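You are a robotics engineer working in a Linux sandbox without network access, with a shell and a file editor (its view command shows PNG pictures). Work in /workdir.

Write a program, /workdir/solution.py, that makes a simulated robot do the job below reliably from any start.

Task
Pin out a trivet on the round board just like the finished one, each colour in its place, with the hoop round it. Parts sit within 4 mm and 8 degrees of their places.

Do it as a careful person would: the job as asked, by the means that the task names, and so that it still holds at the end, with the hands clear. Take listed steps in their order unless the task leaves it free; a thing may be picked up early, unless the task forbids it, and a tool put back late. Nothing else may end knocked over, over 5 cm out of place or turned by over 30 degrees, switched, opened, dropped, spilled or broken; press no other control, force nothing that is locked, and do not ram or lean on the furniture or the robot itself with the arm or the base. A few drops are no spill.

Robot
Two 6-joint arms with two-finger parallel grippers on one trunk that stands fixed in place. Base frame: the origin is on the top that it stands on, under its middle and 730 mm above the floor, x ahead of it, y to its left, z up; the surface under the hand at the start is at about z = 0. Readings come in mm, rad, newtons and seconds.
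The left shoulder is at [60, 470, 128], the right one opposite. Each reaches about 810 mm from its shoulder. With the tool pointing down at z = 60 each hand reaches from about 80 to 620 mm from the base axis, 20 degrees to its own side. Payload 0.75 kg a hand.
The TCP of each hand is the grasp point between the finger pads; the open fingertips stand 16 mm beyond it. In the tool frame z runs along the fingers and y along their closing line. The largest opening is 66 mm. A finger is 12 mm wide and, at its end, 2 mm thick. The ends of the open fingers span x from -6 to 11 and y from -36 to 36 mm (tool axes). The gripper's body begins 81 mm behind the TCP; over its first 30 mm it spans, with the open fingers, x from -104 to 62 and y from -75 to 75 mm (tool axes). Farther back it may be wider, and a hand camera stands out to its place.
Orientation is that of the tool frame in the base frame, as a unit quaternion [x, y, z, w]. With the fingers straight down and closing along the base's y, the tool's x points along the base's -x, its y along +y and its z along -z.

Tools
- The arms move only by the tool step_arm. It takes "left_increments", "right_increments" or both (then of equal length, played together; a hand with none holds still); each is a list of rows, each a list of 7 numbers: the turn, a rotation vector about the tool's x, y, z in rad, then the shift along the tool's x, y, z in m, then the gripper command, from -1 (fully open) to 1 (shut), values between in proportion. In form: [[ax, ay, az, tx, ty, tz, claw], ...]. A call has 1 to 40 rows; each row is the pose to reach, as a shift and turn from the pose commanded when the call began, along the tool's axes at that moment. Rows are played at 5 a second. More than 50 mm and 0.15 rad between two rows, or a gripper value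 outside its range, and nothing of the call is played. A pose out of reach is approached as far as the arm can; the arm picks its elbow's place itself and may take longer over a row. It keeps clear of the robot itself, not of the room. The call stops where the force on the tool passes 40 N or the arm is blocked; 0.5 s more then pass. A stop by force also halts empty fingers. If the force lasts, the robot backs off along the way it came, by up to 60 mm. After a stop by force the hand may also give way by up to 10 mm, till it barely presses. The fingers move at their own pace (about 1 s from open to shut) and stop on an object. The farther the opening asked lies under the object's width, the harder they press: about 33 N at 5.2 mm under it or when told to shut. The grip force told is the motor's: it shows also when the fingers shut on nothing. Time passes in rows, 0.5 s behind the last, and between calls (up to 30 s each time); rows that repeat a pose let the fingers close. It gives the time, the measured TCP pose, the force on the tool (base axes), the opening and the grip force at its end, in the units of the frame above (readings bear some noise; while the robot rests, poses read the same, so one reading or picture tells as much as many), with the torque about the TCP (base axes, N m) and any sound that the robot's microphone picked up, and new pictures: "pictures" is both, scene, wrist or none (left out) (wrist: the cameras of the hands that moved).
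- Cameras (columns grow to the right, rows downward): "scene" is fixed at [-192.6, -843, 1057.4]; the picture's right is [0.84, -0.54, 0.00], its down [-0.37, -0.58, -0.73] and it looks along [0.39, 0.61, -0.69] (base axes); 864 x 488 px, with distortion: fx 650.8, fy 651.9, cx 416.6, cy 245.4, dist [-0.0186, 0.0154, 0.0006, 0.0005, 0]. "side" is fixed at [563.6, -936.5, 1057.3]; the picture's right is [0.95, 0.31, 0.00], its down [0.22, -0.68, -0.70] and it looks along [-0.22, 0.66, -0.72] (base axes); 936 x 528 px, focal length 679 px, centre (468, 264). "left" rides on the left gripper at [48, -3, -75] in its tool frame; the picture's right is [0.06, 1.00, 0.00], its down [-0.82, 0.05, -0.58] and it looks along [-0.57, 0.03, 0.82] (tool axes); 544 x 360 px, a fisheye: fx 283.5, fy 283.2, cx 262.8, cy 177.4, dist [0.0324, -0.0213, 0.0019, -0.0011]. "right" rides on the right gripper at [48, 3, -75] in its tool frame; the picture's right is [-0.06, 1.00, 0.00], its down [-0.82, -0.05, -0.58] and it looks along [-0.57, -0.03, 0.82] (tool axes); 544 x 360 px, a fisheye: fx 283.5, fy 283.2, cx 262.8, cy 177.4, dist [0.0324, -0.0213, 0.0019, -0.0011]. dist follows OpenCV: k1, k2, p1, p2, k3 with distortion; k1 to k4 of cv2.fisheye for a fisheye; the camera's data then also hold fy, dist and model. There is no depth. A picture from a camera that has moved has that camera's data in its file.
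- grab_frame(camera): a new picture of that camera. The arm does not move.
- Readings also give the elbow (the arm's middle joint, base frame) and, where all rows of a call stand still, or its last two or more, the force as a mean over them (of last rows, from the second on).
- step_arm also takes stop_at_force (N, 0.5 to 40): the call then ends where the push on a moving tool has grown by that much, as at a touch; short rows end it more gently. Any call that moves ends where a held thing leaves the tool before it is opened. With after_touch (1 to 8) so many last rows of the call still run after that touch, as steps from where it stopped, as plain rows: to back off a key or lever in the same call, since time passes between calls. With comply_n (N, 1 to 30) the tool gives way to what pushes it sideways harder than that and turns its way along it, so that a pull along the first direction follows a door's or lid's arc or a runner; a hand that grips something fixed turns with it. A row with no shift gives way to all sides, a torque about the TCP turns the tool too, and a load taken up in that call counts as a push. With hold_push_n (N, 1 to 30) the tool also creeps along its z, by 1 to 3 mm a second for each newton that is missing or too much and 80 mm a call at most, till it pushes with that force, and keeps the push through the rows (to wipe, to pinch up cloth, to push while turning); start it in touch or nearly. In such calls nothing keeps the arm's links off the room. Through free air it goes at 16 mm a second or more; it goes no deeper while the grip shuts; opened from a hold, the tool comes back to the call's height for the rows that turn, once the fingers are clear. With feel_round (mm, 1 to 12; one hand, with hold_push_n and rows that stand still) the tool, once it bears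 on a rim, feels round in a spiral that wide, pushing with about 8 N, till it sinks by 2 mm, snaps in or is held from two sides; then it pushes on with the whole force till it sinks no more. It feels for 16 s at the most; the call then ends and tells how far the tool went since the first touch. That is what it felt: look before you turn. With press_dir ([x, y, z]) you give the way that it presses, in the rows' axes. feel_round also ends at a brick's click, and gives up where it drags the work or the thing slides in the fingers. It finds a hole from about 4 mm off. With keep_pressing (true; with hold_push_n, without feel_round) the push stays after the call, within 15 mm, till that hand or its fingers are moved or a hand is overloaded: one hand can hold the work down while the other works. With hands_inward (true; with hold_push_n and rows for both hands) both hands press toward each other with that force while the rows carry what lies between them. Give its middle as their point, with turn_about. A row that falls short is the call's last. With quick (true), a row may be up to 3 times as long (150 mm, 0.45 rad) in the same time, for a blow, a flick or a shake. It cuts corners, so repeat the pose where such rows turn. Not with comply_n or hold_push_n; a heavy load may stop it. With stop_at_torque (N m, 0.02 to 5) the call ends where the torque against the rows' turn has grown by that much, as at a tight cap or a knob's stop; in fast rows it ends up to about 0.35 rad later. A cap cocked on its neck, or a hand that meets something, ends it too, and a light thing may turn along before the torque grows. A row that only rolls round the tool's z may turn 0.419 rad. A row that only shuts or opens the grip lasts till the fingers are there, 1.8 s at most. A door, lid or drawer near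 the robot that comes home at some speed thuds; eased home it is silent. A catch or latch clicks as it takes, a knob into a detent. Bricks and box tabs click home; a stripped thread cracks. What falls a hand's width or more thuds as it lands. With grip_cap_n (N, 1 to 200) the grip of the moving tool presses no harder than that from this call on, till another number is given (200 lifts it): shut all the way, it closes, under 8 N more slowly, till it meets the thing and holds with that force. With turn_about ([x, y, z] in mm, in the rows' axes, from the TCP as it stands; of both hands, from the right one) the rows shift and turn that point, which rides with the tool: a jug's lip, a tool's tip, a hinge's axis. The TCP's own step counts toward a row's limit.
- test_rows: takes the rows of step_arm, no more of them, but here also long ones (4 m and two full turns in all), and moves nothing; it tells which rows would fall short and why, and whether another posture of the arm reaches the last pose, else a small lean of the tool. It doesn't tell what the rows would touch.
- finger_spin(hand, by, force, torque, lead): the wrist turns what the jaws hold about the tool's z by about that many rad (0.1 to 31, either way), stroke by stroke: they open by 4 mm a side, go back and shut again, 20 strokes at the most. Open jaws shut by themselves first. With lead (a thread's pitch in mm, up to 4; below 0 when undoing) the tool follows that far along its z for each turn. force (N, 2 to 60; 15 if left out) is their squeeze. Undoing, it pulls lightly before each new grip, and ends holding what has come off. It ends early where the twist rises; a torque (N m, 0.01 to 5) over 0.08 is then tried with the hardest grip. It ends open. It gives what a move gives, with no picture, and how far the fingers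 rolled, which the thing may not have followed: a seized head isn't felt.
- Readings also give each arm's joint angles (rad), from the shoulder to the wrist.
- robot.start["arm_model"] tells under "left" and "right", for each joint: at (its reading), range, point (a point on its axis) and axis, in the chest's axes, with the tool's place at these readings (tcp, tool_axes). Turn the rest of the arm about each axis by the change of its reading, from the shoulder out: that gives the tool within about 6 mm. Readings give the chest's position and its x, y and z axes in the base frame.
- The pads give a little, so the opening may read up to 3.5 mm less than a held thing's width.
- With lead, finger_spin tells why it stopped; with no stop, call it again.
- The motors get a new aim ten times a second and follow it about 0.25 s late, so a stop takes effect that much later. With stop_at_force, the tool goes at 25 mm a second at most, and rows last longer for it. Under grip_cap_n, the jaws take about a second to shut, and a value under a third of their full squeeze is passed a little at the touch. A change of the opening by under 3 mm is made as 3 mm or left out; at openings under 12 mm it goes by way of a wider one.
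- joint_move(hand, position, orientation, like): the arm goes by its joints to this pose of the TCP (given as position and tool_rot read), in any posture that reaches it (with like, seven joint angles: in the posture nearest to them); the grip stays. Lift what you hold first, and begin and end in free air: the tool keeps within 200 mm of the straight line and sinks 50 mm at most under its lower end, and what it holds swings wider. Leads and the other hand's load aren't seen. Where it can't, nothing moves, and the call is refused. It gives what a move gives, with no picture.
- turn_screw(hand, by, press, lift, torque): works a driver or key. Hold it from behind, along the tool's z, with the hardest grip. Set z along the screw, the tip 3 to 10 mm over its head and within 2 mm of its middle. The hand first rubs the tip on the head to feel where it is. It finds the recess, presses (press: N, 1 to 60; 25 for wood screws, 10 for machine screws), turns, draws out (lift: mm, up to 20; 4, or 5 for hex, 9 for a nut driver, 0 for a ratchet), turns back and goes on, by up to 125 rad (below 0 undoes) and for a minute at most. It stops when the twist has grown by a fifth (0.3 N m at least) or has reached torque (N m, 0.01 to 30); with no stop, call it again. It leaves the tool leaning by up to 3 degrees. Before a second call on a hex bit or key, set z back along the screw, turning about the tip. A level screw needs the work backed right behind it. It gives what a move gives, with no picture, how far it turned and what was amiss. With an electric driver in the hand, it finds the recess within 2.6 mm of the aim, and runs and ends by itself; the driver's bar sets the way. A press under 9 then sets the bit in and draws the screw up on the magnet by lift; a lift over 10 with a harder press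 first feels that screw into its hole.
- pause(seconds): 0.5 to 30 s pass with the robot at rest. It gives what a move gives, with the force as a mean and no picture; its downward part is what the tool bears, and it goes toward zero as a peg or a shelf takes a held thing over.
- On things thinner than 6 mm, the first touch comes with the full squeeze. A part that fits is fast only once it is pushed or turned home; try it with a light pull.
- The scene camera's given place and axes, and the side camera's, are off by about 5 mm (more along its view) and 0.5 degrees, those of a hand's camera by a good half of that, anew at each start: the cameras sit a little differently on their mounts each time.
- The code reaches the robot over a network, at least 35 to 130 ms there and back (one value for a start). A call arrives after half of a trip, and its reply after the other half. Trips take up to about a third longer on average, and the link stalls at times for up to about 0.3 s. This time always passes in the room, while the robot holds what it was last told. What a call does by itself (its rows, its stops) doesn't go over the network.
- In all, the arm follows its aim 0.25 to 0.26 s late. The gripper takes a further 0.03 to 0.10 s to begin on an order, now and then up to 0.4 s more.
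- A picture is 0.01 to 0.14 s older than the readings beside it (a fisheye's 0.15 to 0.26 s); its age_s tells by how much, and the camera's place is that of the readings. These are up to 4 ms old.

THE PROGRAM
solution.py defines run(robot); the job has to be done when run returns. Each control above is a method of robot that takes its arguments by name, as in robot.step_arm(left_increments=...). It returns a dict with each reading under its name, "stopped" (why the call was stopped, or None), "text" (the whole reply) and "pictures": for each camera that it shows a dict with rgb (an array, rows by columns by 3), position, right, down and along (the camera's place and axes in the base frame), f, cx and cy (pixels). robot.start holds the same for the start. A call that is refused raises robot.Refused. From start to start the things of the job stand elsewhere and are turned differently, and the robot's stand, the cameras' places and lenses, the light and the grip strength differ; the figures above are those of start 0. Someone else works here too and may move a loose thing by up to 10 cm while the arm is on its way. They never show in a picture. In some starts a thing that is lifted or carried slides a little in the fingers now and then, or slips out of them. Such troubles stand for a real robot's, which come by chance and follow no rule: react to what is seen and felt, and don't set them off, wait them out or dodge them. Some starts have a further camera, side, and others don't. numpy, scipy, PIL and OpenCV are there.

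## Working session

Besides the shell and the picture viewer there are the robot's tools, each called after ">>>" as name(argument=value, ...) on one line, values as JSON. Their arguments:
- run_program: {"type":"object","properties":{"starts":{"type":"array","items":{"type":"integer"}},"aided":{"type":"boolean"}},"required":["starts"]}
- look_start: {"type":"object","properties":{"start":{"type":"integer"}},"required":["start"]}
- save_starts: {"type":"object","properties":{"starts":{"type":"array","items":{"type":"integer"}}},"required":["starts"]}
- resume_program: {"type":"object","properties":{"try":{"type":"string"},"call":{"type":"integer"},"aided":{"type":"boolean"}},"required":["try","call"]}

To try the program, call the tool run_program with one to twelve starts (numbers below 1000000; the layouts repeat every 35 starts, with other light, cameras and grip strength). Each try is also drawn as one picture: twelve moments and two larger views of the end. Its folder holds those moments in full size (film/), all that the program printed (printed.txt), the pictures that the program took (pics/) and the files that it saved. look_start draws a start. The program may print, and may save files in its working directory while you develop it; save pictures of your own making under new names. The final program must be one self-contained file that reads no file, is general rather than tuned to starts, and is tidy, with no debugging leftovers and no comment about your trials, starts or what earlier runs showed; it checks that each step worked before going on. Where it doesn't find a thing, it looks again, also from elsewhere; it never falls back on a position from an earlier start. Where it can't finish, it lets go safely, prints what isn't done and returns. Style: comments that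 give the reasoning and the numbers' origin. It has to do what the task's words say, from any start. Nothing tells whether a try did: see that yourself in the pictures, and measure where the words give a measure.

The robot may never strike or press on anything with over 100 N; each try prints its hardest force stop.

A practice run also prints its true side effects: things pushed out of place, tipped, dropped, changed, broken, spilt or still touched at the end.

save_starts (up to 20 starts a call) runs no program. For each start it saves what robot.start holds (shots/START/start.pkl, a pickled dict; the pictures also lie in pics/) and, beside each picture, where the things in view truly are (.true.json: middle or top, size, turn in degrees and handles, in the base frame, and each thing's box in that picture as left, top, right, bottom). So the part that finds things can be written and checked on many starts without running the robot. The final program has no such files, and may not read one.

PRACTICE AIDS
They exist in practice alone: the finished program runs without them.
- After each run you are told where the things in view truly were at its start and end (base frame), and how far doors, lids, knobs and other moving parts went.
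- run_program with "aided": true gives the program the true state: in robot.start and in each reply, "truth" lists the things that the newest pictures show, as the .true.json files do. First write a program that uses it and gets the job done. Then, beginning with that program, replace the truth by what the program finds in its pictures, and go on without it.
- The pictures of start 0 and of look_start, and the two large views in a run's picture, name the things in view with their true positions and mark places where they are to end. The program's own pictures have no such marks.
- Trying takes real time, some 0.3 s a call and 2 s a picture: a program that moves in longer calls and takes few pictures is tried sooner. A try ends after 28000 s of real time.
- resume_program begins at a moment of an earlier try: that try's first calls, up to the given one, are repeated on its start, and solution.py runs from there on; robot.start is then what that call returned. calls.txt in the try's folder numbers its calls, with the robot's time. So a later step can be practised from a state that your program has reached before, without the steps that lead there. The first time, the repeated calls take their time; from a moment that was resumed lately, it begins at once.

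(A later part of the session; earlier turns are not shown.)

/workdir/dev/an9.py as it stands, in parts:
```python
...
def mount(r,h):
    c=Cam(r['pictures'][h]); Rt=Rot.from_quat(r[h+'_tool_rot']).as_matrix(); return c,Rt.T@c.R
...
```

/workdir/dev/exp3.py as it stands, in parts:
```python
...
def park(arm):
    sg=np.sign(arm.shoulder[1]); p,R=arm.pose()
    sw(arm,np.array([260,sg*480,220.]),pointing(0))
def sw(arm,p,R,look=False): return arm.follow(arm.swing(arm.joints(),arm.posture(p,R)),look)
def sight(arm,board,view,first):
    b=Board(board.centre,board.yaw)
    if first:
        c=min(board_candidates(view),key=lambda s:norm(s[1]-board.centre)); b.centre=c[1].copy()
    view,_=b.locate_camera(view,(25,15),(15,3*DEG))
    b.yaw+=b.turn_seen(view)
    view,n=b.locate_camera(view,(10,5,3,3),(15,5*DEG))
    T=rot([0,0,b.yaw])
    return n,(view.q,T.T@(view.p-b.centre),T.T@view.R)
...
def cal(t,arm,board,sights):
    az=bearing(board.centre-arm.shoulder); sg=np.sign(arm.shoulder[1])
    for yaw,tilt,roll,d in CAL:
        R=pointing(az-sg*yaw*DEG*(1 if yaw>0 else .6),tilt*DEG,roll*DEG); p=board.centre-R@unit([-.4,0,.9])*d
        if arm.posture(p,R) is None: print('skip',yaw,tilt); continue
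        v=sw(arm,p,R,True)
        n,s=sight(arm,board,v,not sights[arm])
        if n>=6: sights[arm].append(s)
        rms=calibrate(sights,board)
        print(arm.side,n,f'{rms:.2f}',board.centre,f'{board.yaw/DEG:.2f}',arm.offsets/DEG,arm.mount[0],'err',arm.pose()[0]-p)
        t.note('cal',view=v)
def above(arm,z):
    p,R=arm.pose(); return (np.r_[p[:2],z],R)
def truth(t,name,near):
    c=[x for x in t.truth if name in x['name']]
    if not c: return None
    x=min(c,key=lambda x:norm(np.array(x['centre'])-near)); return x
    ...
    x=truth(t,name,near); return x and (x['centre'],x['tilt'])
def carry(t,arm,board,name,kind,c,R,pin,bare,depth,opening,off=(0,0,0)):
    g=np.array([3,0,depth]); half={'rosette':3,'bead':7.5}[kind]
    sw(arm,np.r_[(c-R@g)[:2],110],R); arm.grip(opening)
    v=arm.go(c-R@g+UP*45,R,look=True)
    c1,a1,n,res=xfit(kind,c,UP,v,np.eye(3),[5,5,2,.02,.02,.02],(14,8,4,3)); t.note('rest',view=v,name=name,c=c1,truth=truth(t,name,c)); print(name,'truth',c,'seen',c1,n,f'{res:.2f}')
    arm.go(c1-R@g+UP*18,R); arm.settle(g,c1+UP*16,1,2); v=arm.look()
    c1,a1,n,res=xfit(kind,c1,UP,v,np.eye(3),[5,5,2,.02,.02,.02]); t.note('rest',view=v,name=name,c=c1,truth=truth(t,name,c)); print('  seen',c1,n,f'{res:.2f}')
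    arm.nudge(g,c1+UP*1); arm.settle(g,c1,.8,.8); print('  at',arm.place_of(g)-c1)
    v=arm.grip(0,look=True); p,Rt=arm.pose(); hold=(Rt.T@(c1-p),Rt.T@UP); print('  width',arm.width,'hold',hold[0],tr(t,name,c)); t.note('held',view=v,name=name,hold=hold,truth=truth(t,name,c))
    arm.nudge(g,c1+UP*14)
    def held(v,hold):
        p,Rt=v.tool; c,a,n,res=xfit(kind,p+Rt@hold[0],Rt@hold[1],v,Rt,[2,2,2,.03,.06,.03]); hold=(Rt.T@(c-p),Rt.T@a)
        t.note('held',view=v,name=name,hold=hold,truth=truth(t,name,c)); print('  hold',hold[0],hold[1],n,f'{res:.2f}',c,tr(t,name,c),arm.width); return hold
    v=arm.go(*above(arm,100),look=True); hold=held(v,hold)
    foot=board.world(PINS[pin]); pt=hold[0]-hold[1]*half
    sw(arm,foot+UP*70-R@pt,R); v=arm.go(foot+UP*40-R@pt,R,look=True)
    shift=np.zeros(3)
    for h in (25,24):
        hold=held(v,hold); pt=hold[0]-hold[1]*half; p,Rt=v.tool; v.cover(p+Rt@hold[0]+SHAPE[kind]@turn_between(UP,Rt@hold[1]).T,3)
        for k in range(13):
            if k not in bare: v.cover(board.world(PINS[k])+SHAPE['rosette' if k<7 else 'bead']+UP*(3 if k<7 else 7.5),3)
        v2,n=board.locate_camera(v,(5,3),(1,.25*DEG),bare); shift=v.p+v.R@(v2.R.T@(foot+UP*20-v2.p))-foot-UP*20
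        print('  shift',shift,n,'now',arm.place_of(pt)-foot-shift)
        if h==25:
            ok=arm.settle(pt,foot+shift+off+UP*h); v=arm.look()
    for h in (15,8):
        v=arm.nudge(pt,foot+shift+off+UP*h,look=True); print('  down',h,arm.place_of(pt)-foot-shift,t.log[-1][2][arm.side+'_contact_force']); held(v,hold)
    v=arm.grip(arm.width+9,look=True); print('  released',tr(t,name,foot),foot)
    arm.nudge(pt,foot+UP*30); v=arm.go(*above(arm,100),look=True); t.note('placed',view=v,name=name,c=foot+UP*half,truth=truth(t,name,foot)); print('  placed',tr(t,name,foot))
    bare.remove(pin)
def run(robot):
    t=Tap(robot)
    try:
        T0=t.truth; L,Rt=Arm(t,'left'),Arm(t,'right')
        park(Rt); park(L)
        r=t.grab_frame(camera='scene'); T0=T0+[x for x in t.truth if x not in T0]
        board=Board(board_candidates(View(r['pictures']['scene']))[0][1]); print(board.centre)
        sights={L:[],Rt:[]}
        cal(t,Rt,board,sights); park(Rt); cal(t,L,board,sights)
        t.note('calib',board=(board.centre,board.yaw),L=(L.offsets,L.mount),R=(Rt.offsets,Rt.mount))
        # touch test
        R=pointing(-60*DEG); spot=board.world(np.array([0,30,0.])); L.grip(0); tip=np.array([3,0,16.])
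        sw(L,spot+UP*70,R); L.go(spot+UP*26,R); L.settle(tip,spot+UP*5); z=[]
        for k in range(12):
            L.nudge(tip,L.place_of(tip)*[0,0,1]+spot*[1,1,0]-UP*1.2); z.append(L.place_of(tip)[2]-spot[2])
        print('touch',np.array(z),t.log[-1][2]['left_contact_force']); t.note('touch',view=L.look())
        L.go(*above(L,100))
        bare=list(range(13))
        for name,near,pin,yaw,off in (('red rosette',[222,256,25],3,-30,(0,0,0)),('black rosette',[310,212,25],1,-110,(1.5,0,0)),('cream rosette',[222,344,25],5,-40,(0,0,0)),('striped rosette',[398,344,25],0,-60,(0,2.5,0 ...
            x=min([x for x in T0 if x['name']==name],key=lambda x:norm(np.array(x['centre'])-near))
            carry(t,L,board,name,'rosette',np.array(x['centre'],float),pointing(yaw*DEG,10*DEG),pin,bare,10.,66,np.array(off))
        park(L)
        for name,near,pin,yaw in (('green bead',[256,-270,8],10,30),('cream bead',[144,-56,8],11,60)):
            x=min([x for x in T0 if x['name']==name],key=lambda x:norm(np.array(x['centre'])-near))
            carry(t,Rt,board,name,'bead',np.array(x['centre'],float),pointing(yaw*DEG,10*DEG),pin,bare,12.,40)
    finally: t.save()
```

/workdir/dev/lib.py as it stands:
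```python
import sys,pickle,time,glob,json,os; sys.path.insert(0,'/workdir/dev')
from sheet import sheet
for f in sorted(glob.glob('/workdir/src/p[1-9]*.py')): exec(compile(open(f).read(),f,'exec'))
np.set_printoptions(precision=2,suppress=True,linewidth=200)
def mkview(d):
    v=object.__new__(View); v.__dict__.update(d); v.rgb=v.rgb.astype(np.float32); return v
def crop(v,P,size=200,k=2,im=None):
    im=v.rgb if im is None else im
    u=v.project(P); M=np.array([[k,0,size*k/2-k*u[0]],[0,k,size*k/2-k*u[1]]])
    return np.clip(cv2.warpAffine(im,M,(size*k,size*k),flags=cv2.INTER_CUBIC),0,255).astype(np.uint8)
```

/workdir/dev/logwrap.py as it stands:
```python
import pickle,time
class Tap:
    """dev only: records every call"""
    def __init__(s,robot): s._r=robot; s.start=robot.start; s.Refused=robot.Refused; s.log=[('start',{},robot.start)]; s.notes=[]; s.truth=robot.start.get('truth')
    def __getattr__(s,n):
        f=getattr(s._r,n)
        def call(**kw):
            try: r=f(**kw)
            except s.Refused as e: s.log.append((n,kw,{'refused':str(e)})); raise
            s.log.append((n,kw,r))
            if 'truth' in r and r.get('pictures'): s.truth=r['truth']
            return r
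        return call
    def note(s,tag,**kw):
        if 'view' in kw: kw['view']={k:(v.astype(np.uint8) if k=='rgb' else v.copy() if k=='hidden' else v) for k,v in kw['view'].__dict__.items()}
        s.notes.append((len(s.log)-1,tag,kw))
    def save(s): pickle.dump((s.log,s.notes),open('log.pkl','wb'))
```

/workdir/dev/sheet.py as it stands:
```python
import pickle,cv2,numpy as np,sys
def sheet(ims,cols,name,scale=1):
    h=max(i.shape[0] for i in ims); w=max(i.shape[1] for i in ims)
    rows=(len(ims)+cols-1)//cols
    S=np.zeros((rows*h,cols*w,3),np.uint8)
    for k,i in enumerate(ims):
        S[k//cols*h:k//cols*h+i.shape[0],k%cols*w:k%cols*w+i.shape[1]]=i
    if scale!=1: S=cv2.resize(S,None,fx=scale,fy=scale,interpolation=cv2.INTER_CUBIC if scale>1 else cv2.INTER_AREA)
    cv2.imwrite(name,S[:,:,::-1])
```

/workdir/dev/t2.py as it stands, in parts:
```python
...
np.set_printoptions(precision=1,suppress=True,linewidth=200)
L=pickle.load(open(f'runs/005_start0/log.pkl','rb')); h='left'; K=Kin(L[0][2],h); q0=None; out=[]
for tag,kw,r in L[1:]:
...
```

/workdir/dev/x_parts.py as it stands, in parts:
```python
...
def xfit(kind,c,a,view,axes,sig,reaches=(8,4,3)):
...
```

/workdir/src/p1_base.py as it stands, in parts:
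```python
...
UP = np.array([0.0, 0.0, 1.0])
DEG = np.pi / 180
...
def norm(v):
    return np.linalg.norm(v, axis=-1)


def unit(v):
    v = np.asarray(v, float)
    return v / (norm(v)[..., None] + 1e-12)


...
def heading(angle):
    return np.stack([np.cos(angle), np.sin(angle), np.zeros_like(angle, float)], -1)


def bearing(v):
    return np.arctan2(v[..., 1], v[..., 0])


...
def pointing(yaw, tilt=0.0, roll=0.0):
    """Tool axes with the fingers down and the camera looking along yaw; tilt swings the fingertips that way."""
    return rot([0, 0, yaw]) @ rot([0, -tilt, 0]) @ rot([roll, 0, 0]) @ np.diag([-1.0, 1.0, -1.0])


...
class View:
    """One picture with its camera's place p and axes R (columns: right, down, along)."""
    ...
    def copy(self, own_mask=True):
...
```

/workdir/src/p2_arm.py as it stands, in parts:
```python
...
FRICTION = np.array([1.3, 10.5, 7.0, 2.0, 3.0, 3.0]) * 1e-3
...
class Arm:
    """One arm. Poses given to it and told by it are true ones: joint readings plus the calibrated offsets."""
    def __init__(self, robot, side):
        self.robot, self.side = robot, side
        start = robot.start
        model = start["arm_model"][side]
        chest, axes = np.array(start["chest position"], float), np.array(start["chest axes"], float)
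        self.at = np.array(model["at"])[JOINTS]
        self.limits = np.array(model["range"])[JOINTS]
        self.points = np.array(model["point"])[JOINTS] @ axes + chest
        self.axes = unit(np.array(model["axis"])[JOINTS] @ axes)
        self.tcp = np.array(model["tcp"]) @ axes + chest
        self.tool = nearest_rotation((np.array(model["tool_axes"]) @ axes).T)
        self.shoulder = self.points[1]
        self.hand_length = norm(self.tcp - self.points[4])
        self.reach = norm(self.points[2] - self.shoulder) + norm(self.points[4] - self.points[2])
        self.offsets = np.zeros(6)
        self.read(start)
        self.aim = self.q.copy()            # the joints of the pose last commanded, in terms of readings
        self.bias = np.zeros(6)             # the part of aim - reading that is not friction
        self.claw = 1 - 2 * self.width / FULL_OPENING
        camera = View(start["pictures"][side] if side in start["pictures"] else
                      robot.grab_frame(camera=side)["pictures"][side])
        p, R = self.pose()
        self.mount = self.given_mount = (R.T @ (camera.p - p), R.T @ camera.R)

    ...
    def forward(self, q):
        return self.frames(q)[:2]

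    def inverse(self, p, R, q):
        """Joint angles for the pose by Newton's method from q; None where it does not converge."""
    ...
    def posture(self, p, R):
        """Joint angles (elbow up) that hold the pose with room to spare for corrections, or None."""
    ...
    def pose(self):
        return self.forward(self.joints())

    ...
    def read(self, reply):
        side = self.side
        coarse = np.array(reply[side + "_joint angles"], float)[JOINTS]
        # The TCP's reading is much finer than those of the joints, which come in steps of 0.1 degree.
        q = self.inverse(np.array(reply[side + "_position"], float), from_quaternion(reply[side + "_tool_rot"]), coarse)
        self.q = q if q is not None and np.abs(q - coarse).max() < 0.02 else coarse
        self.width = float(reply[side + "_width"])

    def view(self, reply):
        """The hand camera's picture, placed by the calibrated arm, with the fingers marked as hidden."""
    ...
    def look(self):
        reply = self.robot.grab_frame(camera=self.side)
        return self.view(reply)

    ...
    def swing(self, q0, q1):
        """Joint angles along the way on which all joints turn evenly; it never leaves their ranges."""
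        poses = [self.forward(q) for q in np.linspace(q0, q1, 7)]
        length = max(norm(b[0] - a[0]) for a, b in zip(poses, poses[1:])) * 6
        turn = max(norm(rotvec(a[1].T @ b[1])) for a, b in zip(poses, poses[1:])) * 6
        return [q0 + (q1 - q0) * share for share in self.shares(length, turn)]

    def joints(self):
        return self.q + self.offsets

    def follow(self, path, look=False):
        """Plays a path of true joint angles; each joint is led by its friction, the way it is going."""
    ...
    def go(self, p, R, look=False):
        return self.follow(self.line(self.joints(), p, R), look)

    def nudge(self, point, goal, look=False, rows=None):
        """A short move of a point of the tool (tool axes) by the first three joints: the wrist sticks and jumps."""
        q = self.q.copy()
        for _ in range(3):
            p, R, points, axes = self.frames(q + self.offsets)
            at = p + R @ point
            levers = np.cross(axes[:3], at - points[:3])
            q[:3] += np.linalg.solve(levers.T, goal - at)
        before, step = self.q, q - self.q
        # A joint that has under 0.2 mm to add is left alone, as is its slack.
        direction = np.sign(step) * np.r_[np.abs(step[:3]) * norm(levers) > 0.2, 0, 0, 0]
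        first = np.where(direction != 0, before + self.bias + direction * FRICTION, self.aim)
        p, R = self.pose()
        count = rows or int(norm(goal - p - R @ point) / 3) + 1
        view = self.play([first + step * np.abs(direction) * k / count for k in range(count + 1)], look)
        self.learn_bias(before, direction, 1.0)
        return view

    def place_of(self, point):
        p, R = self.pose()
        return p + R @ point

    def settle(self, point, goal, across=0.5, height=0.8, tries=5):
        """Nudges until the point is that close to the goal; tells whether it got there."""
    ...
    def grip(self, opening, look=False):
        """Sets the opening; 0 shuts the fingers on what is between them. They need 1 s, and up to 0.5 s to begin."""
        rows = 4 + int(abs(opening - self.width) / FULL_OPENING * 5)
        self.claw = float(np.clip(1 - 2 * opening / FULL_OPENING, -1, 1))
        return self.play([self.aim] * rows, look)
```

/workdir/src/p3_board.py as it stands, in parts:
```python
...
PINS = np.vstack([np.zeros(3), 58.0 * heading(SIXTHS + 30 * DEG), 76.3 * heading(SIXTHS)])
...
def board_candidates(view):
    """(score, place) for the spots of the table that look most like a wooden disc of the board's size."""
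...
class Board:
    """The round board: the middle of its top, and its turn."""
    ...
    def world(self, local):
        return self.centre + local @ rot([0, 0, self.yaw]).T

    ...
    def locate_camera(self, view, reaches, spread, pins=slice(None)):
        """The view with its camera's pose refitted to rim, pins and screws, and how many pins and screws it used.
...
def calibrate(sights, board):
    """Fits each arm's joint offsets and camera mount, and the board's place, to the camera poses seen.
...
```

```bash
cd /workdir; cat > dev/t3.py <<'E'
exec(open('dev/lib.py').read())
s=open('dev/exp3.py').read(); exec(s[s.index('def sight'):s.index('CAL=')])
class R: pass
L=pickle.load(open('runs/005_start0/log.pkl','rb')); r=R(); r.start=L[0][2]
a=Arm(r,'left'); board=Board([280,40,18.]); sights={a:[]}
for tag,kw,rep in L:
    if tag=='cal' and kw['h']=='left':
        a.read(rep); n,s=sight(a,board,a.view(rep),not sights[a])
        if n>=6: sights[a].append(s)
        if len(sights[a]) in (1,2,4,8,24): calibrate(sights,board)
np.set_printoptions(precision=1); q0=None
for tag,kw,rep in L:
    if tag[0]=='j' and 'left' in rep.get('pictures',{}):
        a.read(rep); v=a.view(rep); w,n=board.locate_camera(v,(5,3,3),(5,2*DEG))
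        R_=w.R@a.mount[1].T; p=w.p-R_@a.mount[0]; q=a.inverse(p,R_,a.joints())
        if q0 is None: q0=a.q.copy()
        tip=p+R_@[3,0,13]-a.place_of(np.array([3,0,13.]))
        print(tag,n,'read',np.round((a.q-q0)*1e3),'true-read',np.round((q-a.joints())*1e3),'tip',tip)
E
python dev/t3.py | head -56
```

```text
j0 8 read [0. 0. 0. 0. 0. 0.] true-read [-2.  1. -2. -1.  1. -1.] tip [1.2 0.2 0.2]
j0 8 read [13.  3. -3. -1.  2.  1.] true-read [-3. -0. -1. -1.  0.  0.] tip [1.4 0.2 0.6]
j0 8 read [18.  3. -3.  5.  1. -8.] true-read [ 0.  1. -2. -4.  0.  5.] tip [ 0.8 -0.3  0.2]
j0 8 read [18.  1. -1.  5. -2. -8.] true-read [ 1.  3. -5. -1.  4.  1.] tip [ 0.1 -0.6  0.2]
j0 8 read [ 0.  4. -6.  4.  2. -9.] true-read [ 3.  1. -2. -3. -0.  4.] tip [-0.6 -1.   0.1]
j0 9 read [-16.   4.  -6.  -0.   1.  -4.] true-read [ 3.  2. -4.  1.  2. -0.] tip [-1.2 -1.5  0.2]
j0 9 read [-16.   4.  -6.  -0.   2.  -4.] true-read [-1.  2. -4.  1.  2. -1.] tip [ 0.5 -0.6  0.2]
j0 8 read [ 1.  4. -7. -1.  1. -2.] true-read [-3.  2. -3.  0.  2.  1.] tip [1.5 0.1 0.2]
j0 8 read [12.  5. -8.  0.  2. -0.] true-read [-1.  2. -2. -1. -0.  1.] tip [ 1.1 -0.2  0. ]
j1 8 read [13.  5. -6. -0. -4. -1.] true-read [-0.  2. -5. -0.  6.  1.] tip [ 0.3 -0.1  0.2]
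j1 8 read [13. 14. -7.  0. -1. -1.] true-read [ 0.  1. -3. -0.  2. -0.] tip [ 0.2 -0.4  0.2]
j1 8 read [13. 26. -7. -2.  0.  2.] true-read [-0. -3. -3.  1. -2. -2.] tip [ 0.7 -1.4  2.7]
j1 8 read [13. 26. -6. -1.  3.  2.] true-read [-0.  3. -5.  1.  1. -2.] tip [ 0.7 -1.   0.3]
j1 8 read [14. 26. -8.  1.  1. -6.] true-read [-0.  2. -2.  1.  1.  1.] tip [ 0.3 -0.4 -0.2]
j1 8 read [13.  4. -6.  6. -4. -9.] true-read [ 0.  7. -4. -1.  7.  1.] tip [-0.1  0.4 -2.3]
j1 8 read [13.  3. -5.  4. -6. -8.] true-read [ 0.  2. -5. -0.  4.  0.] tip [ 0.3 -0.7  0.4]
j1 8 read [14.  4. -7.  5. -0. -8.] true-read [-0.  1. -2. -1. -1.  0.] tip [ 0.6 -0.5  0.1]
j1 8 read [13. 14. -5.  2. -1. -8.] true-read [-0. -4. -3.  0. -3. -1.] tip [ 0.9 -1.5  3.2]
j2 8 read [13. 15. -5.  1.  1. -7.] true-read [ 0.  2. -2. -0.  0.  0.] tip [ 0.2 -0.6 -0.1]
j2 9 read [ 12.  14.   6.   4.  -4. -12.] true-read [-1.  2. -3.  5.  2. -2.] tip [ 0.  -0.7  0. ]
j2 9 read [13. 15. 19. -1. -6. -0.] true-read [-0.  2. -9.  0.  1.  0.] tip [ 1.1 -2.1  1.9]
j2 9 read [13. 15. 20. -1. -7. -0.] true-read [ 1.  2. -4. -1.  2.  3.] tip [ 0.1 -0.6  0. ]
j2 9 read [14. 17.  6. -0. -3. -3.] true-read [-0.  1. -1.  1.  1. -0.] tip [-0.1  0.1 -0.4]
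j2 8 read [ 14.  18. -16.   0.   4.  -2.] true-read [ 0.  1.  2. -1. -3.  0.] tip [ 0.1 -0.1 -0.8]
j2 8 read [ 14.  18. -17.   0.   5.  -2.] true-read [ 0.  1. -2. -1. -1.  1.] tip [ 0.3 -0.7  0.2]
j2 8 read [14. 17. -3.  1.  0. -1.] true-read [-0.  2. -5.  0. -3. -1.] tip [ 1.  -1.6  0.6]
j2 9 read [14. 18.  5. -2. -4. -2.] true-read [-1.  2. -3.  6.  1. -3.] tip [-0.2 -1.   0.1]
j3 9 read [14. 18.  5.  4. -1. -2.] true-read [-1.  2. -3. -2. -1. -0.] tip [ 1.2 -0.6 -0. ]
j3 9 read [14. 18. 10. 16. -4. -6.] true-read [-0.  2. -4.  1.  2. -1.] tip [ 0.4 -0.6  0.1]
j3 9 read [14. 18. 12. 24. -6. -2.] true-read [-1.  3. -6. -2.  5. -5.] tip [ 0.8 -0.4  0.2]
j3 10 read [13. 19. 10. 27. -2. -6.] true-read [ 1.  2. -3. -2.  0.  3.] tip [ 0.3 -0.7  0.2]
j3 9 read [14. 19. 11.  9. -5. -4.] true-read [-0.  2. -4.  2.  2. -1.] tip [ 0.2 -0.7  0.1]
j3 9 read [ 14.  19.  12. -15.  -5.   1.] true-read [-1.  2. -3.  7.  1. -2.] tip [-0.2 -0.9  0.2]
j3 9 read [ 14.  19.  12. -14.  -3.   0.] true-read [-1.  2. -4.  2.  1. -3.] tip [ 0.7 -0.5  0.1]
j3 8 read [14. 20. 11.  1. -1. -5.] true-read [-0.  2. -4. -0.  1. -1.] tip [ 0.6 -0.6  0. ]
j3 9 read [14. 19. 12. 16. -3. -4.] true-read [-1.  3. -4. -1.  2. -3.] tip [ 0.8 -0.3 -0.2]
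j4 9 read [14. 19. 12. 16. -3. -4.] true-read [-0.  3. -4.  1.  3.  1.] tip [ 0.3 -0.6 -0.2]
j4 9 read [14. 20. 10. 15. 15. -2.] true-read [-1.  2. -3.  5. -8. -3.] tip [ 0.6 -2.4  0.4]
j4 9 read [14. 20. 10. 15. 20. -1.] true-read [-0.  2. -3.  2.  1. -2.] tip [ 0.1 -0.6 -0.2]
j4 9 read [14. 20. 10. 15. 19. -1.] true-read [-0.  2. -2.  2.  0. -2.] tip [ 0.1 -0.5 -0.2]
j4 9 read [14. 22.  9. 16. -3. -6.] true-read [-0.  1. -2. -0.  8.  6.] tip [-0.4  1.1 -0.3]
j4 9 read [ 13.  20.  12.  17. -16. -10.] true-read [-1.  3. -4.  6.  7. -2.] tip [-0.6 -0.1 -0.2]
j4 9 read [ 13.  20.  12.  17. -16. -10.] true-read [-1.  3. -5.  2.  2. -0.] tip [ 0.4 -0.7 -0. ]
j4 9 read [13. 22. 10. 18. -5. -7.] true-read [-1.  2. -3.  2. -1. -3.] tip [ 0.6 -0.7  0. ]
j4 9 read [14. 21. 12. 18.  6. -3.] true-read [-0.  2. -3.  1.  1. -1.] tip [ 0.1 -0.5 -0.2]
j5 9 read [14. 21. 13. 18.  5. -4.] true-read [-0.  3. -4.  1.  3. -2.] tip [ 0.1 -0.5 -0.1]
j5 10 read [13. 22. 11. 19. 19.  6.] true-read [ 0.  1. -1.  0. -7. -4.] tip [ 0.7 -1.6  0.2]
j5 9 read [14. 22. 12. 19. 16. 11.] true-read [-0.  2. -2.  2.  1. -1.] tip [-0.1 -0.5 -0. ]
j5 9 read [14. 22. 12. 19. 16. 11.] true-read [-0.  2. -2.  2.  1. -1.] tip [-0.1 -0.5 -0. ]
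j5 9 read [14. 21. 12. 20. 16.  1.] true-read [-0.  2. -4.  1.  2.  0.] tip [ 0.3 -0.6 -0. ]
j5 9 read [ 14.  22.   9.  20.  19. -18.] true-read [-0.  1. -1.  1. -2.  1.] tip [ 0.3 -0.5 -0.1]
j5 9 read [ 14.  22.   9.  21.  19. -18.] true-read [-0.  1. -1.  1. -1. -0.] tip [ 0.2 -0.6 -0.1]
j5 9 read [14. 23.  9. 15. 18.  4.] true-read [-0.  1. -2.  2.  0. -3.] tip [ 0.  -0.6  0.1]
j5 9 read [15. 22. 11. 16. 13. 13.] true-read [-1.  2. -3.  2.  2. -2.] tip [ 0.2 -0.4 -0.1]
```

```bash
cd /workdir; python - <<'E'
s=open('src/p2_arm.py').read()
old=s[s.index("        first = np.where(direction != 0"):s.index("        p, R = self.pose()\n        count = rows")]
s=s.replace(old,'''        # The slack is taken up first; a joint that already pushes the right way keeps that push.
        first = self.aim + direction * np.maximum(0, direction * (before + self.bias - self.aim) + FRICTION)
''')
open('src/p2_arm.py','w').write(s)
s=open('dev/exp3.py').read()
head=s[:s.index('def carry(')]
open('dev/exp4.py','w').write(head+'''
def shot(t,arm,p,R,tag,**kw):
    q=arm.posture(p,R)
    if q is None: print('unreachable',tag,p); return None
    path=arm.swing(arm.joints(),q)
    p0,R0=arm.forward(arm.aim); p1,R1=arm.forward(q-arm.offsets)
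    v=arm.follow(path,True); t.note(tag,view=v,side=arm.side,**kw); return v
def azi(arm,p): return bearing(p-arm.shoulder)
def run(robot):
    t=Tap(robot)
    try:
        T0=list(t.truth); L,Rt=Arm(t,'left'),Arm(t,'right')
        park(Rt); park(L)
        r=t.grab_frame(camera='scene'); T0+=[x for x in t.truth if x not in T0]
        board=Board(board_candidates(View(r['pictures']['scene']))[0][1])
        sights={L:[],Rt:[]}
        for arm in (Rt,L):
            cal(t,arm,board,sights); sg=-np.sign(arm.shoulder[1])
            for az,r_,z,tilt in ((70,380,300,-5),(40,400,300,-5),(10,400,300,-5),(0,200,300,-10),(55,200,300,0),(105,220,300,-10),(62,220,130,20),(50,330,110,25),(75,300,200,5)):
                if arm is L and az in(10,0): continue
                shot(t,arm,arm.shoulder*[1,1,0]+heading(sg*az*DEG)*r_+UP*z,pointing(sg*az*DEG,tilt*DEG),'survey')
                T0+=[x for x in t.truth if not any(y['name']==x['name'] and norm(np.array(x['centre'])-y['centre'])<8 for y in T0)]
            st=np.array([x for x in T0 if 'finished' in x['name']][0]['centre'],float)
            for yaw,tilt in ((sg*15,25),(sg*35,35)):
                R=pointing(yaw*DEG,tilt*DEG); shot(t,arm,st-R@unit([-.36,0,.93])*260,R,'stand')
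            park(arm)
        t.note('calib',board=(board.centre,board.yaw),L=(L.offsets,L.mount),R=(Rt.offsets,Rt.mount),T0=T0)
        for x in T0:
            c=np.array(x['centre'],float)
            if 'rosette' in x['name'] and (c[1]>330 or 'cream' in x['name'] or c[1]<260):
                R=pointing(azi(L,c)-.3,10*DEG); shot(t,L,c-R@[3,0,10]+UP*35,R,'rest',truth=x)
        park(L); n=0
        for x in T0:
            c=np.array(x['centre'],float)
            if 'hoop' in x['name']:
                R=pointing(azi(Rt,c),0); shot(t,Rt,c-R@unit([-.3,0,.95])*200,R,'rest',truth=x)
                for sg in(1,-1): shot(t,Rt,c+sg*R[:,1]*89.5+UP*50,R,'rest',truth=x)
                park(Rt)
            if 'bead' not in x['name'] or norm(c[:2])<170 or norm(c[:2]-st[:2])<260 or not 200<norm(c[:2]-Rt.shoulder[:2])<540: continue
            R=pointing(azi(Rt,c),10*DEG); g=np.array([3,0,10.])
            shot(t,Rt,c-R@g+UP*110,R,'rest',truth=x); Rt.grip(40); shot(t,Rt,c-R@g+UP*45,R,'rest',truth=x)
            if x['tilt']>5 or c[2]>10 or n>=2: Rt.grip(66); Rt.go(*above(Rt,130)); continue
            n+=1; c[2]=7.5
            c1,_,_,_=xfit('bead',c,UP,Rt.look(),np.eye(3),[5,5,.1,.01,.01,.01],(14,8,4,3))
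            Rt.go(c1-R@g+UP*5,R); Rt.settle(g,c1,.8,.8); t.note('rest',view=Rt.look(),side='right',truth=x)
            def held(v): t.note('held',view=v,side='right',truth=truth(t,x['name'],Rt.pose()[0]),c1=c1)
            held(Rt.grip(0,True)); held(Rt.go(*above(Rt,90),look=True)); print(x['name'],c,c1,Rt.width)
            foot=board.world(PINS[10+n]); sw(Rt,foot+UP*80,R); held(Rt.go(foot+UP*47,R,look=True))
            if n==1:
                for rows in (1,4,12):
                    E=[]
                    for k in range(5):
                        Rt.nudge(g,foot+UP*60); Rt.nudge(g,foot+UP*52)
                        for j in range(3):
                            goal=Rt.place_of(g)-UP*4; Rt.nudge(g,goal,rows=rows); E.append(Rt.place_of(g)-goal)
                    print('rows',rows,'mean',np.mean(E,0),'sd',np.std(E,0),'max',norm(np.array(E)[:,:2]).max())
            Rt.go(foot+UP*80,R); held(sw(Rt,c1-R@g+UP*80,R,True)); Rt.go(c1-R@g+UP*5,R); Rt.settle(g,c1+UP,2,1); Rt.grip(30); Rt.go(*above(Rt,130)); Rt.grip(66)
    finally: t.save()
''')
s=open('dev/exp4.py').read()
s=s.replace("        print(arm.side,n,f'{rms:.2f}'","        if d==110 and yaw==15: print(arm.side,n,f'{rms:.2f}'").replace("t.note('cal',view=v)","t.note('cal',view=v,side=arm.side)")
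open('dev/exp4.py','w').write(s)
E
python dev/build.py src/p1_base.py src/p2_arm.py src/p3_board.py dev/x_parts.py dev/logwrap.py dev/exp4.py
```

```text
(no output)
```

>>> run_program(starts=[17,20,7,109], aided=true)

```text
start 17: the program ran to its end; ended at 442 s after 190 calls; force stops 0; side effects: none; picture: runs/008_start17/film.png
truly, at the start (base frame, mm): striped rosette middle [448.0, 344.0, 25.0], turned 90.0 degrees; cream rosette middle [272.0, 344.0, 25.0], turned 90.0 degrees; red rosette middle [272.0, 256.0, 25.0], turned 90.0 degrees; black rosette middle [360.0, 388.0, 25.0], turned 90.0 degrees; cream rosette middle [448.0, 256.0, 25.0], turned 90.0 degrees; red rosette middle [360.0, 300.0, 25.0], turned 90.0 degrees; black rosette middle [360.0, 212.0, 25.0], turned 90.0 degrees; green bead middle [265.0, -409.0, 8.0], turned -139.0 degrees; cream bead middle [171.0, -279.0, 8.0], turned 83.0 degrees; green bead middle [171.0, 31.0, 8.0], turned 100.0 degrees; cream bead middle [377.0, -76.0, 8.0], turned -82.0 degrees; green bead middle [250.0, -85.0, 10.0], turned -131.0 degrees; cream bead middle [206.0, -12.0, 8.0], turned 83.0 degrees; striped border hoop middle [454.0, -324.0, 8.0], turned -111.0 degrees; narrow openwork band middle [390.0, -720.0, 15.0], turned -90.0 degrees; black lantern band middle [215.0, -715.0, 15.0], turned -90.0 degrees
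truly, at the end (base frame, mm): striped rosette middle [448.0, 344.0, 25.0], turned 90.0 degrees; cream rosette middle [272.0, 344.0, 25.0], turned 90.0 degrees; red rosette middle [272.0, 256.0, 25.0], turned 90.0 degrees; black rosette middle [360.0, 388.0, 25.0], turned 90.0 degrees; cream rosette middle [448.0, 256.0, 25.0], turned 90.0 degrees; red rosette middle [360.0, 300.0, 25.0], turned 90.0 degrees; black rosette middle [360.0, 212.0, 25.0], turned 90.0 degrees; green bead middle [264.0, -410.0, 8.0], turned -142.0 degrees; cream bead middle [204.0, -209.0, 8.0], turned 101.0 degrees; green bead middle [171.0, 31.0, 8.0], turned 100.0 degrees; cream bead middle [377.0, -76.0, 8.0], turned -82.0 degrees; green bead middle [250.0, -85.0, 10.0], turned -131.0 degrees; cream bead middle [206.0, -12.0, 8.0], turned 83.0 degrees; striped border hoop middle [454.0, -324.0, 8.0], turned -111.0 degrees; black lantern band middle [215.0, -715.0, 15.0], turned -90.0 degrees; narrow openwork band middle [390.0, -720.0, 15.0], turned -90.0 degrees
skip 15 -10
left 11 0.42 [332.83  39.34  18.39] 0.13 [-0.56  0.47 -0.57  1.13  0.27  1.53] [ 45.48  -3.2  -77.27] err [ 0.1  -0.75  0.74]
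green bead [ 265.  -409.     7.5] [ 262.41 -410.95    7.48] 17.3
rows 1 mean [0.1  0.18 0.65] sd [0.62 0.74 1.54] max 2.3441338517179084
rows 4 mean [0.22 0.1  0.29] sd [0.43 0.59 1.17] max 1.4885282149776398
rows 12 mean [0.17 0.25 0.45] sd [0.41 0.66 0.87] max 1.8140206680206967
cream bead [ 171.  -279.     7.5] [ 171.  -279.     7.5] 0.0

start 20: the program ran to its end; ended at 410 s after 170 calls; force stops 0; side effects: none; picture: runs/008_start20/film.png
truly, at the start (base frame, mm): striped rosette middle [399.0, 344.0, 25.0], turned 87.0 degrees; cream rosette middle [222.0, 344.0, 25.0], turned 90.0 degrees; red rosette middle [222.0, 256.0, 25.0], turned 90.0 degrees; black rosette middle [310.0, 388.0, 25.0], turned 90.0 degrees; cream rosette middle [398.0, 256.0, 25.0], turned 90.0 degrees; red rosette middle [310.0, 300.0, 25.0], turned 90.0 degrees; black rosette middle [310.0, 212.0, 25.0], turned 90.0 degrees; green bead middle [91.0, -9.0, 8.0], turned -131.0 degrees; cream bead middle [105.0, -299.0, 8.0], turned 56.0 degrees; green bead middle [174.0, -51.0, 8.0], turned 51.0 degrees; cream bead middle [208.0, -308.0, 18.0], turned 162.0 degrees; green bead middle [250.0, -390.0, 8.0], turned 53.0 degrees; cream bead middle [315.0, -127.0, 8.0], turned -110.0 degrees; striped border hoop middle [400.0, -287.0, 8.0], turned -14.0 degrees; narrow openwork band middle [340.0, -720.0, 15.0], turned -90.0 degrees; black lantern band middle [165.0, -715.0, 15.0], turned -90.0 degrees
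truly, at the end (base frame, mm): striped rosette middle [399.0, 344.0, 25.0], turned 87.0 degrees; cream rosette middle [222.0, 344.0, 25.0], turned 90.0 degrees; red rosette middle [222.0, 256.0, 25.0], turned 90.0 degrees; black rosette middle [310.0, 388.0, 25.0], turned 90.0 degrees; cream rosette middle [398.0, 256.0, 25.0], turned 90.0 degrees; red rosette middle [310.0, 300.0, 25.0], turned 90.0 degrees; black rosette middle [310.0, 212.0, 25.0], turned 90.0 degrees; green bead middle [91.0, -9.0, 8.0], turned -131.0 degrees; cream bead middle [105.0, -299.0, 8.0], turned 56.0 degrees; green bead middle [176.0, -49.0, 8.0], turned 55.0 degrees; cream bead middle [208.0, -308.0, 18.0], turned 162.0 degrees; green bead middle [252.0, -388.0, 8.0], turned 51.0 degrees; cream bead middle [315.0, -127.0, 8.0], turned -110.0 degrees; striped border hoop middle [400.0, -287.0, 8.0], turned -14.0 degrees; narrow openwork band middle [340.0, -720.0, 15.0], turned -90.0 degrees; black lantern band middle [165.0, -715.0, 15.0], turned -90.0 degrees
right 12 0.38 [275.27  35.78  16.43] -0.13 [ 0.5  -0.02  0.5  -2.35  1.11 -0.37] [ 50.32   5.61 -80.01] err [0.57 1.77 0.38]
left 12 0.36 [277.34  35.8   17.16] -0.62 [ 1.36  0.34 -0.29 -1.34 -0.98  2.08] [ 50.35  -0.71 -77.71] err [ 1.63 -0.03 -1.11]
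green bead [174.  -51.    7.5] [171.79 -53.79   7.43] 17.3
rows 1 mean [0.24 0.34 0.18] sd [0.42 0.61 0.92] max 2.0595049676389605
rows 4 mean [0.29 0.36 0.3 ] sd [0.42 0.5  1.02] max 1.322048535105163
rows 12 mean [0.26 0.35 0.15] sd [0.57 0.41 0.86] max 1.3231700610931887
green bead [ 250.  -390.     7.5] [ 245.01 -392.28    7.48] 17.6

start 7: the program ran to its end; ended at 421 s after 179 calls; force stops 0; side effects: none; picture: runs/008_start7/film.png
truly, at the start (base frame, mm): striped rosette middle [398.0, 344.0, 25.0], turned 90.0 degrees; cream rosette middle [222.0, 344.0, 25.0], turned 90.0 degrees; red rosette middle [222.0, 256.0, 25.0], turned 90.0 degrees; black rosette middle [310.0, 388.0, 25.0], turned 90.0 degrees; cream rosette middle [398.0, 256.0, 25.0], turned 90.0 degrees; red rosette middle [310.0, 300.0, 25.0], turned 90.0 degrees; black rosette middle [310.0, 212.0, 25.0], turned 90.0 degrees; green bead middle [385.0, -397.0, 8.0], turned 101.0 degrees; cream bead middle [186.0, -57.0, 8.0], turned 173.0 degrees; green bead middle [91.0, 105.0, 8.0], turned -107.0 degrees; cream bead middle [261.0, -279.0, 8.0], turned -65.0 degrees; green bead middle [123.0, -166.0, 8.0], turned -120.0 degrees; cream bead middle [138.0, -97.0, 8.0], turned -93.0 degrees; striped border hoop middle [427.0, -243.0, 8.0], turned 111.0 degrees; narrow openwork band middle [340.0, -720.0, 15.0], turned -90.0 degrees; black lantern band middle [165.0, -715.0, 15.0], turned -90.0 degrees
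truly, at the end (base frame, mm): striped rosette middle [398.0, 344.0, 25.0], turned 90.0 degrees; cream rosette middle [222.0, 344.0, 25.0], turned 90.0 degrees; red rosette middle [222.0, 256.0, 25.0], turned 90.0 degrees; black rosette middle [310.0, 388.0, 25.0], turned 90.0 degrees; cream rosette middle [398.0, 256.0, 25.0], turned 90.0 degrees; red rosette middle [310.0, 300.0, 25.0], turned 90.0 degrees; black rosette middle [310.0, 212.0, 25.0], turned 90.0 degrees; green bead middle [382.0, -392.0, 8.0], turned 105.0 degrees; cream bead middle [188.0, -55.0, 8.0], turned 171.0 degrees; green bead middle [91.0, 105.0, 8.0], turned -107.0 degrees; cream bead middle [286.0, -364.0, 8.0], turned -54.0 degrees; green bead middle [123.0, -166.0, 8.0], turned -120.0 degrees; cream bead middle [138.0, -97.0, 8.0], turned -93.0 degrees; striped border hoop middle [427.0, -243.0, 8.0], turned 111.0 degrees; narrow openwork band middle [340.0, -720.0, 15.0], turned -90.0 degrees; black lantern band middle [165.0, -715.0, 15.0], turned -90.0 degrees
right 12 0.39 [285.43  31.91  17.62] -0.98 [ 0.5   0.23  0.24 -4.92  0.93 -0.63] [ 45.57   2.97 -76.98] err [-0.11  1.65  0.35]
unreachable stand [355.85  22.46 294.08]
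left 13 0.39 [284.64  33.3   18.54] -1.16 [ 1.36  0.66 -1.06 -0.07 -3.2   2.71] [ 47.35  -3.47 -74.6 ] err [ 0.08 -0.51 -0.12]
green bead [ 385.  -397.     7.5] [ 386.72 -398.61    7.5 ] 17.0
rows 1 mean [0.16 0.35 0.19] sd [0.27 0.61 1.43] max 1.427514584497526
rows 4 mean [0.07 0.1  0.26] sd [0.14 0.36 0.52] max 0.8470014975836732
rows 12 mean [0.22 0.58 0.45] sd [0.31 0.89 1.07] max 2.9983685759156935
cream bead [186.  -57.    7.5] [188.81 -63.09  11.92] 17.7

start 109: the program ran to its end; ended at 411 s after 180 calls; force stops 0; side effects: none; picture: runs/008_start109/film.png
truly, at the start (base frame, mm): striped rosette middle [398.0, 344.0, 25.0], turned 90.0 degrees; cream rosette middle [222.0, 344.0, 25.0], turned 90.0 degrees; red rosette middle [222.0, 256.0, 25.0], turned 90.0 degrees; black rosette middle [310.0, 388.0, 25.0], turned 90.0 degrees; cream rosette middle [398.0, 256.0, 25.0], turned 90.0 degrees; red rosette middle [310.0, 300.0, 25.0], turned 90.0 degrees; black rosette middle [310.0, 212.0, 25.0], turned 90.0 degrees; green bead middle [141.0, 51.0, 8.0], turned -16.0 degrees; cream bead middle [129.0, -19.0, 8.0], turned 47.0 degrees; green bead middle [35.0, -173.0, 8.0], turned 170.0 degrees; cream bead middle [195.0, -135.0, 18.0], turned -95.0 degrees; green bead middle [247.0, -239.0, 8.0], turned -42.0 degrees; cream bead middle [124.0, -232.0, 8.0], turned 26.0 degrees; striped border hoop middle [382.0, -208.0, 8.0], turned 83.0 degrees; finished trivet middle [534.0, 47.0, 114.0], turned -78.0 degrees
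truly, at the end (base frame, mm): striped rosette middle [398.0, 344.0, 25.0], turned 90.0 degrees; cream rosette middle [222.0, 344.0, 25.0], turned 90.0 degrees; red rosette middle [222.0, 256.0, 25.0], turned 90.0 degrees; black rosette middle [310.0, 388.0, 25.0], turned 90.0 degrees; cream rosette middle [398.0, 256.0, 25.0], turned 90.0 degrees; red rosette middle [310.0, 300.0, 25.0], turned 90.0 degrees; black rosette middle [310.0, 212.0, 25.0], turned 90.0 degrees; green bead middle [141.0, 51.0, 8.0], turned -16.0 degrees; cream bead middle [129.0, -19.0, 8.0], turned 47.0 degrees; green bead middle [36.0, -174.0, 8.0], turned -158.0 degrees; cream bead middle [195.0, -135.0, 18.0], turned -95.0 degrees; green bead middle [247.0, -239.0, 8.0], turned -40.0 degrees; cream bead middle [124.0, -232.0, 8.0], turned 26.0 degrees; striped border hoop middle [350.0, -297.0, 8.0], turned 83.0 degrees; narrow openwork band middle [340.0, -720.0, 15.0], turned -90.0 degrees; black lantern band middle [165.0, -715.0, 15.0], turned -90.0 degrees
right 11 0.39 [273.99  38.44  17.02] 0.34 [ 0.39  0.08  0.21 -0.92  1.36  2.94] [ 50.47   2.26 -81.87] err [-1.57  1.1   1.03]
unreachable stand [352.85  -1.54 294.08]
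left 14 0.40 [271.68  40.51  18.13] 0.29 [ 0.12  0.46 -0.39 -1.27  3.23  0.11] [ 46.43  -1.66 -72.44] err [ 1.21 -0.61 -1.96]
green bead [  35.  -173.     7.5] [  28.5  -175.34    7.49] 17.8
rows 1 mean [0.11 0.32 0.71] sd [0.57 0.52 1.33] max 1.349181026580051
rows 4 mean [0.06 0.36 0.1 ] sd [0.45 0.35 0.83] max 1.0625184656136968
rows 12 mean [0.3  0.47 0.48] sd [0.63 0.91 1.05] max 2.4302692728390785
green bead [ 247.  -239.     7.5] [ 239.29 -239.05    7.56] 17.2
```

```bash
cd /workdir; cat > dev/t1.py <<'E'
exec(open('dev/lib.py').read())
log,notes=pickle.load(open('runs/008_start20/log.pkl','rb'))
N=[n for n in notes if n[1] in('survey','stand')]
sheet([n[2]['view']['rgb'] for n in N],4,'dev/a.png',.85)
E
python dev/t1.py
```

```text
(no output)
```

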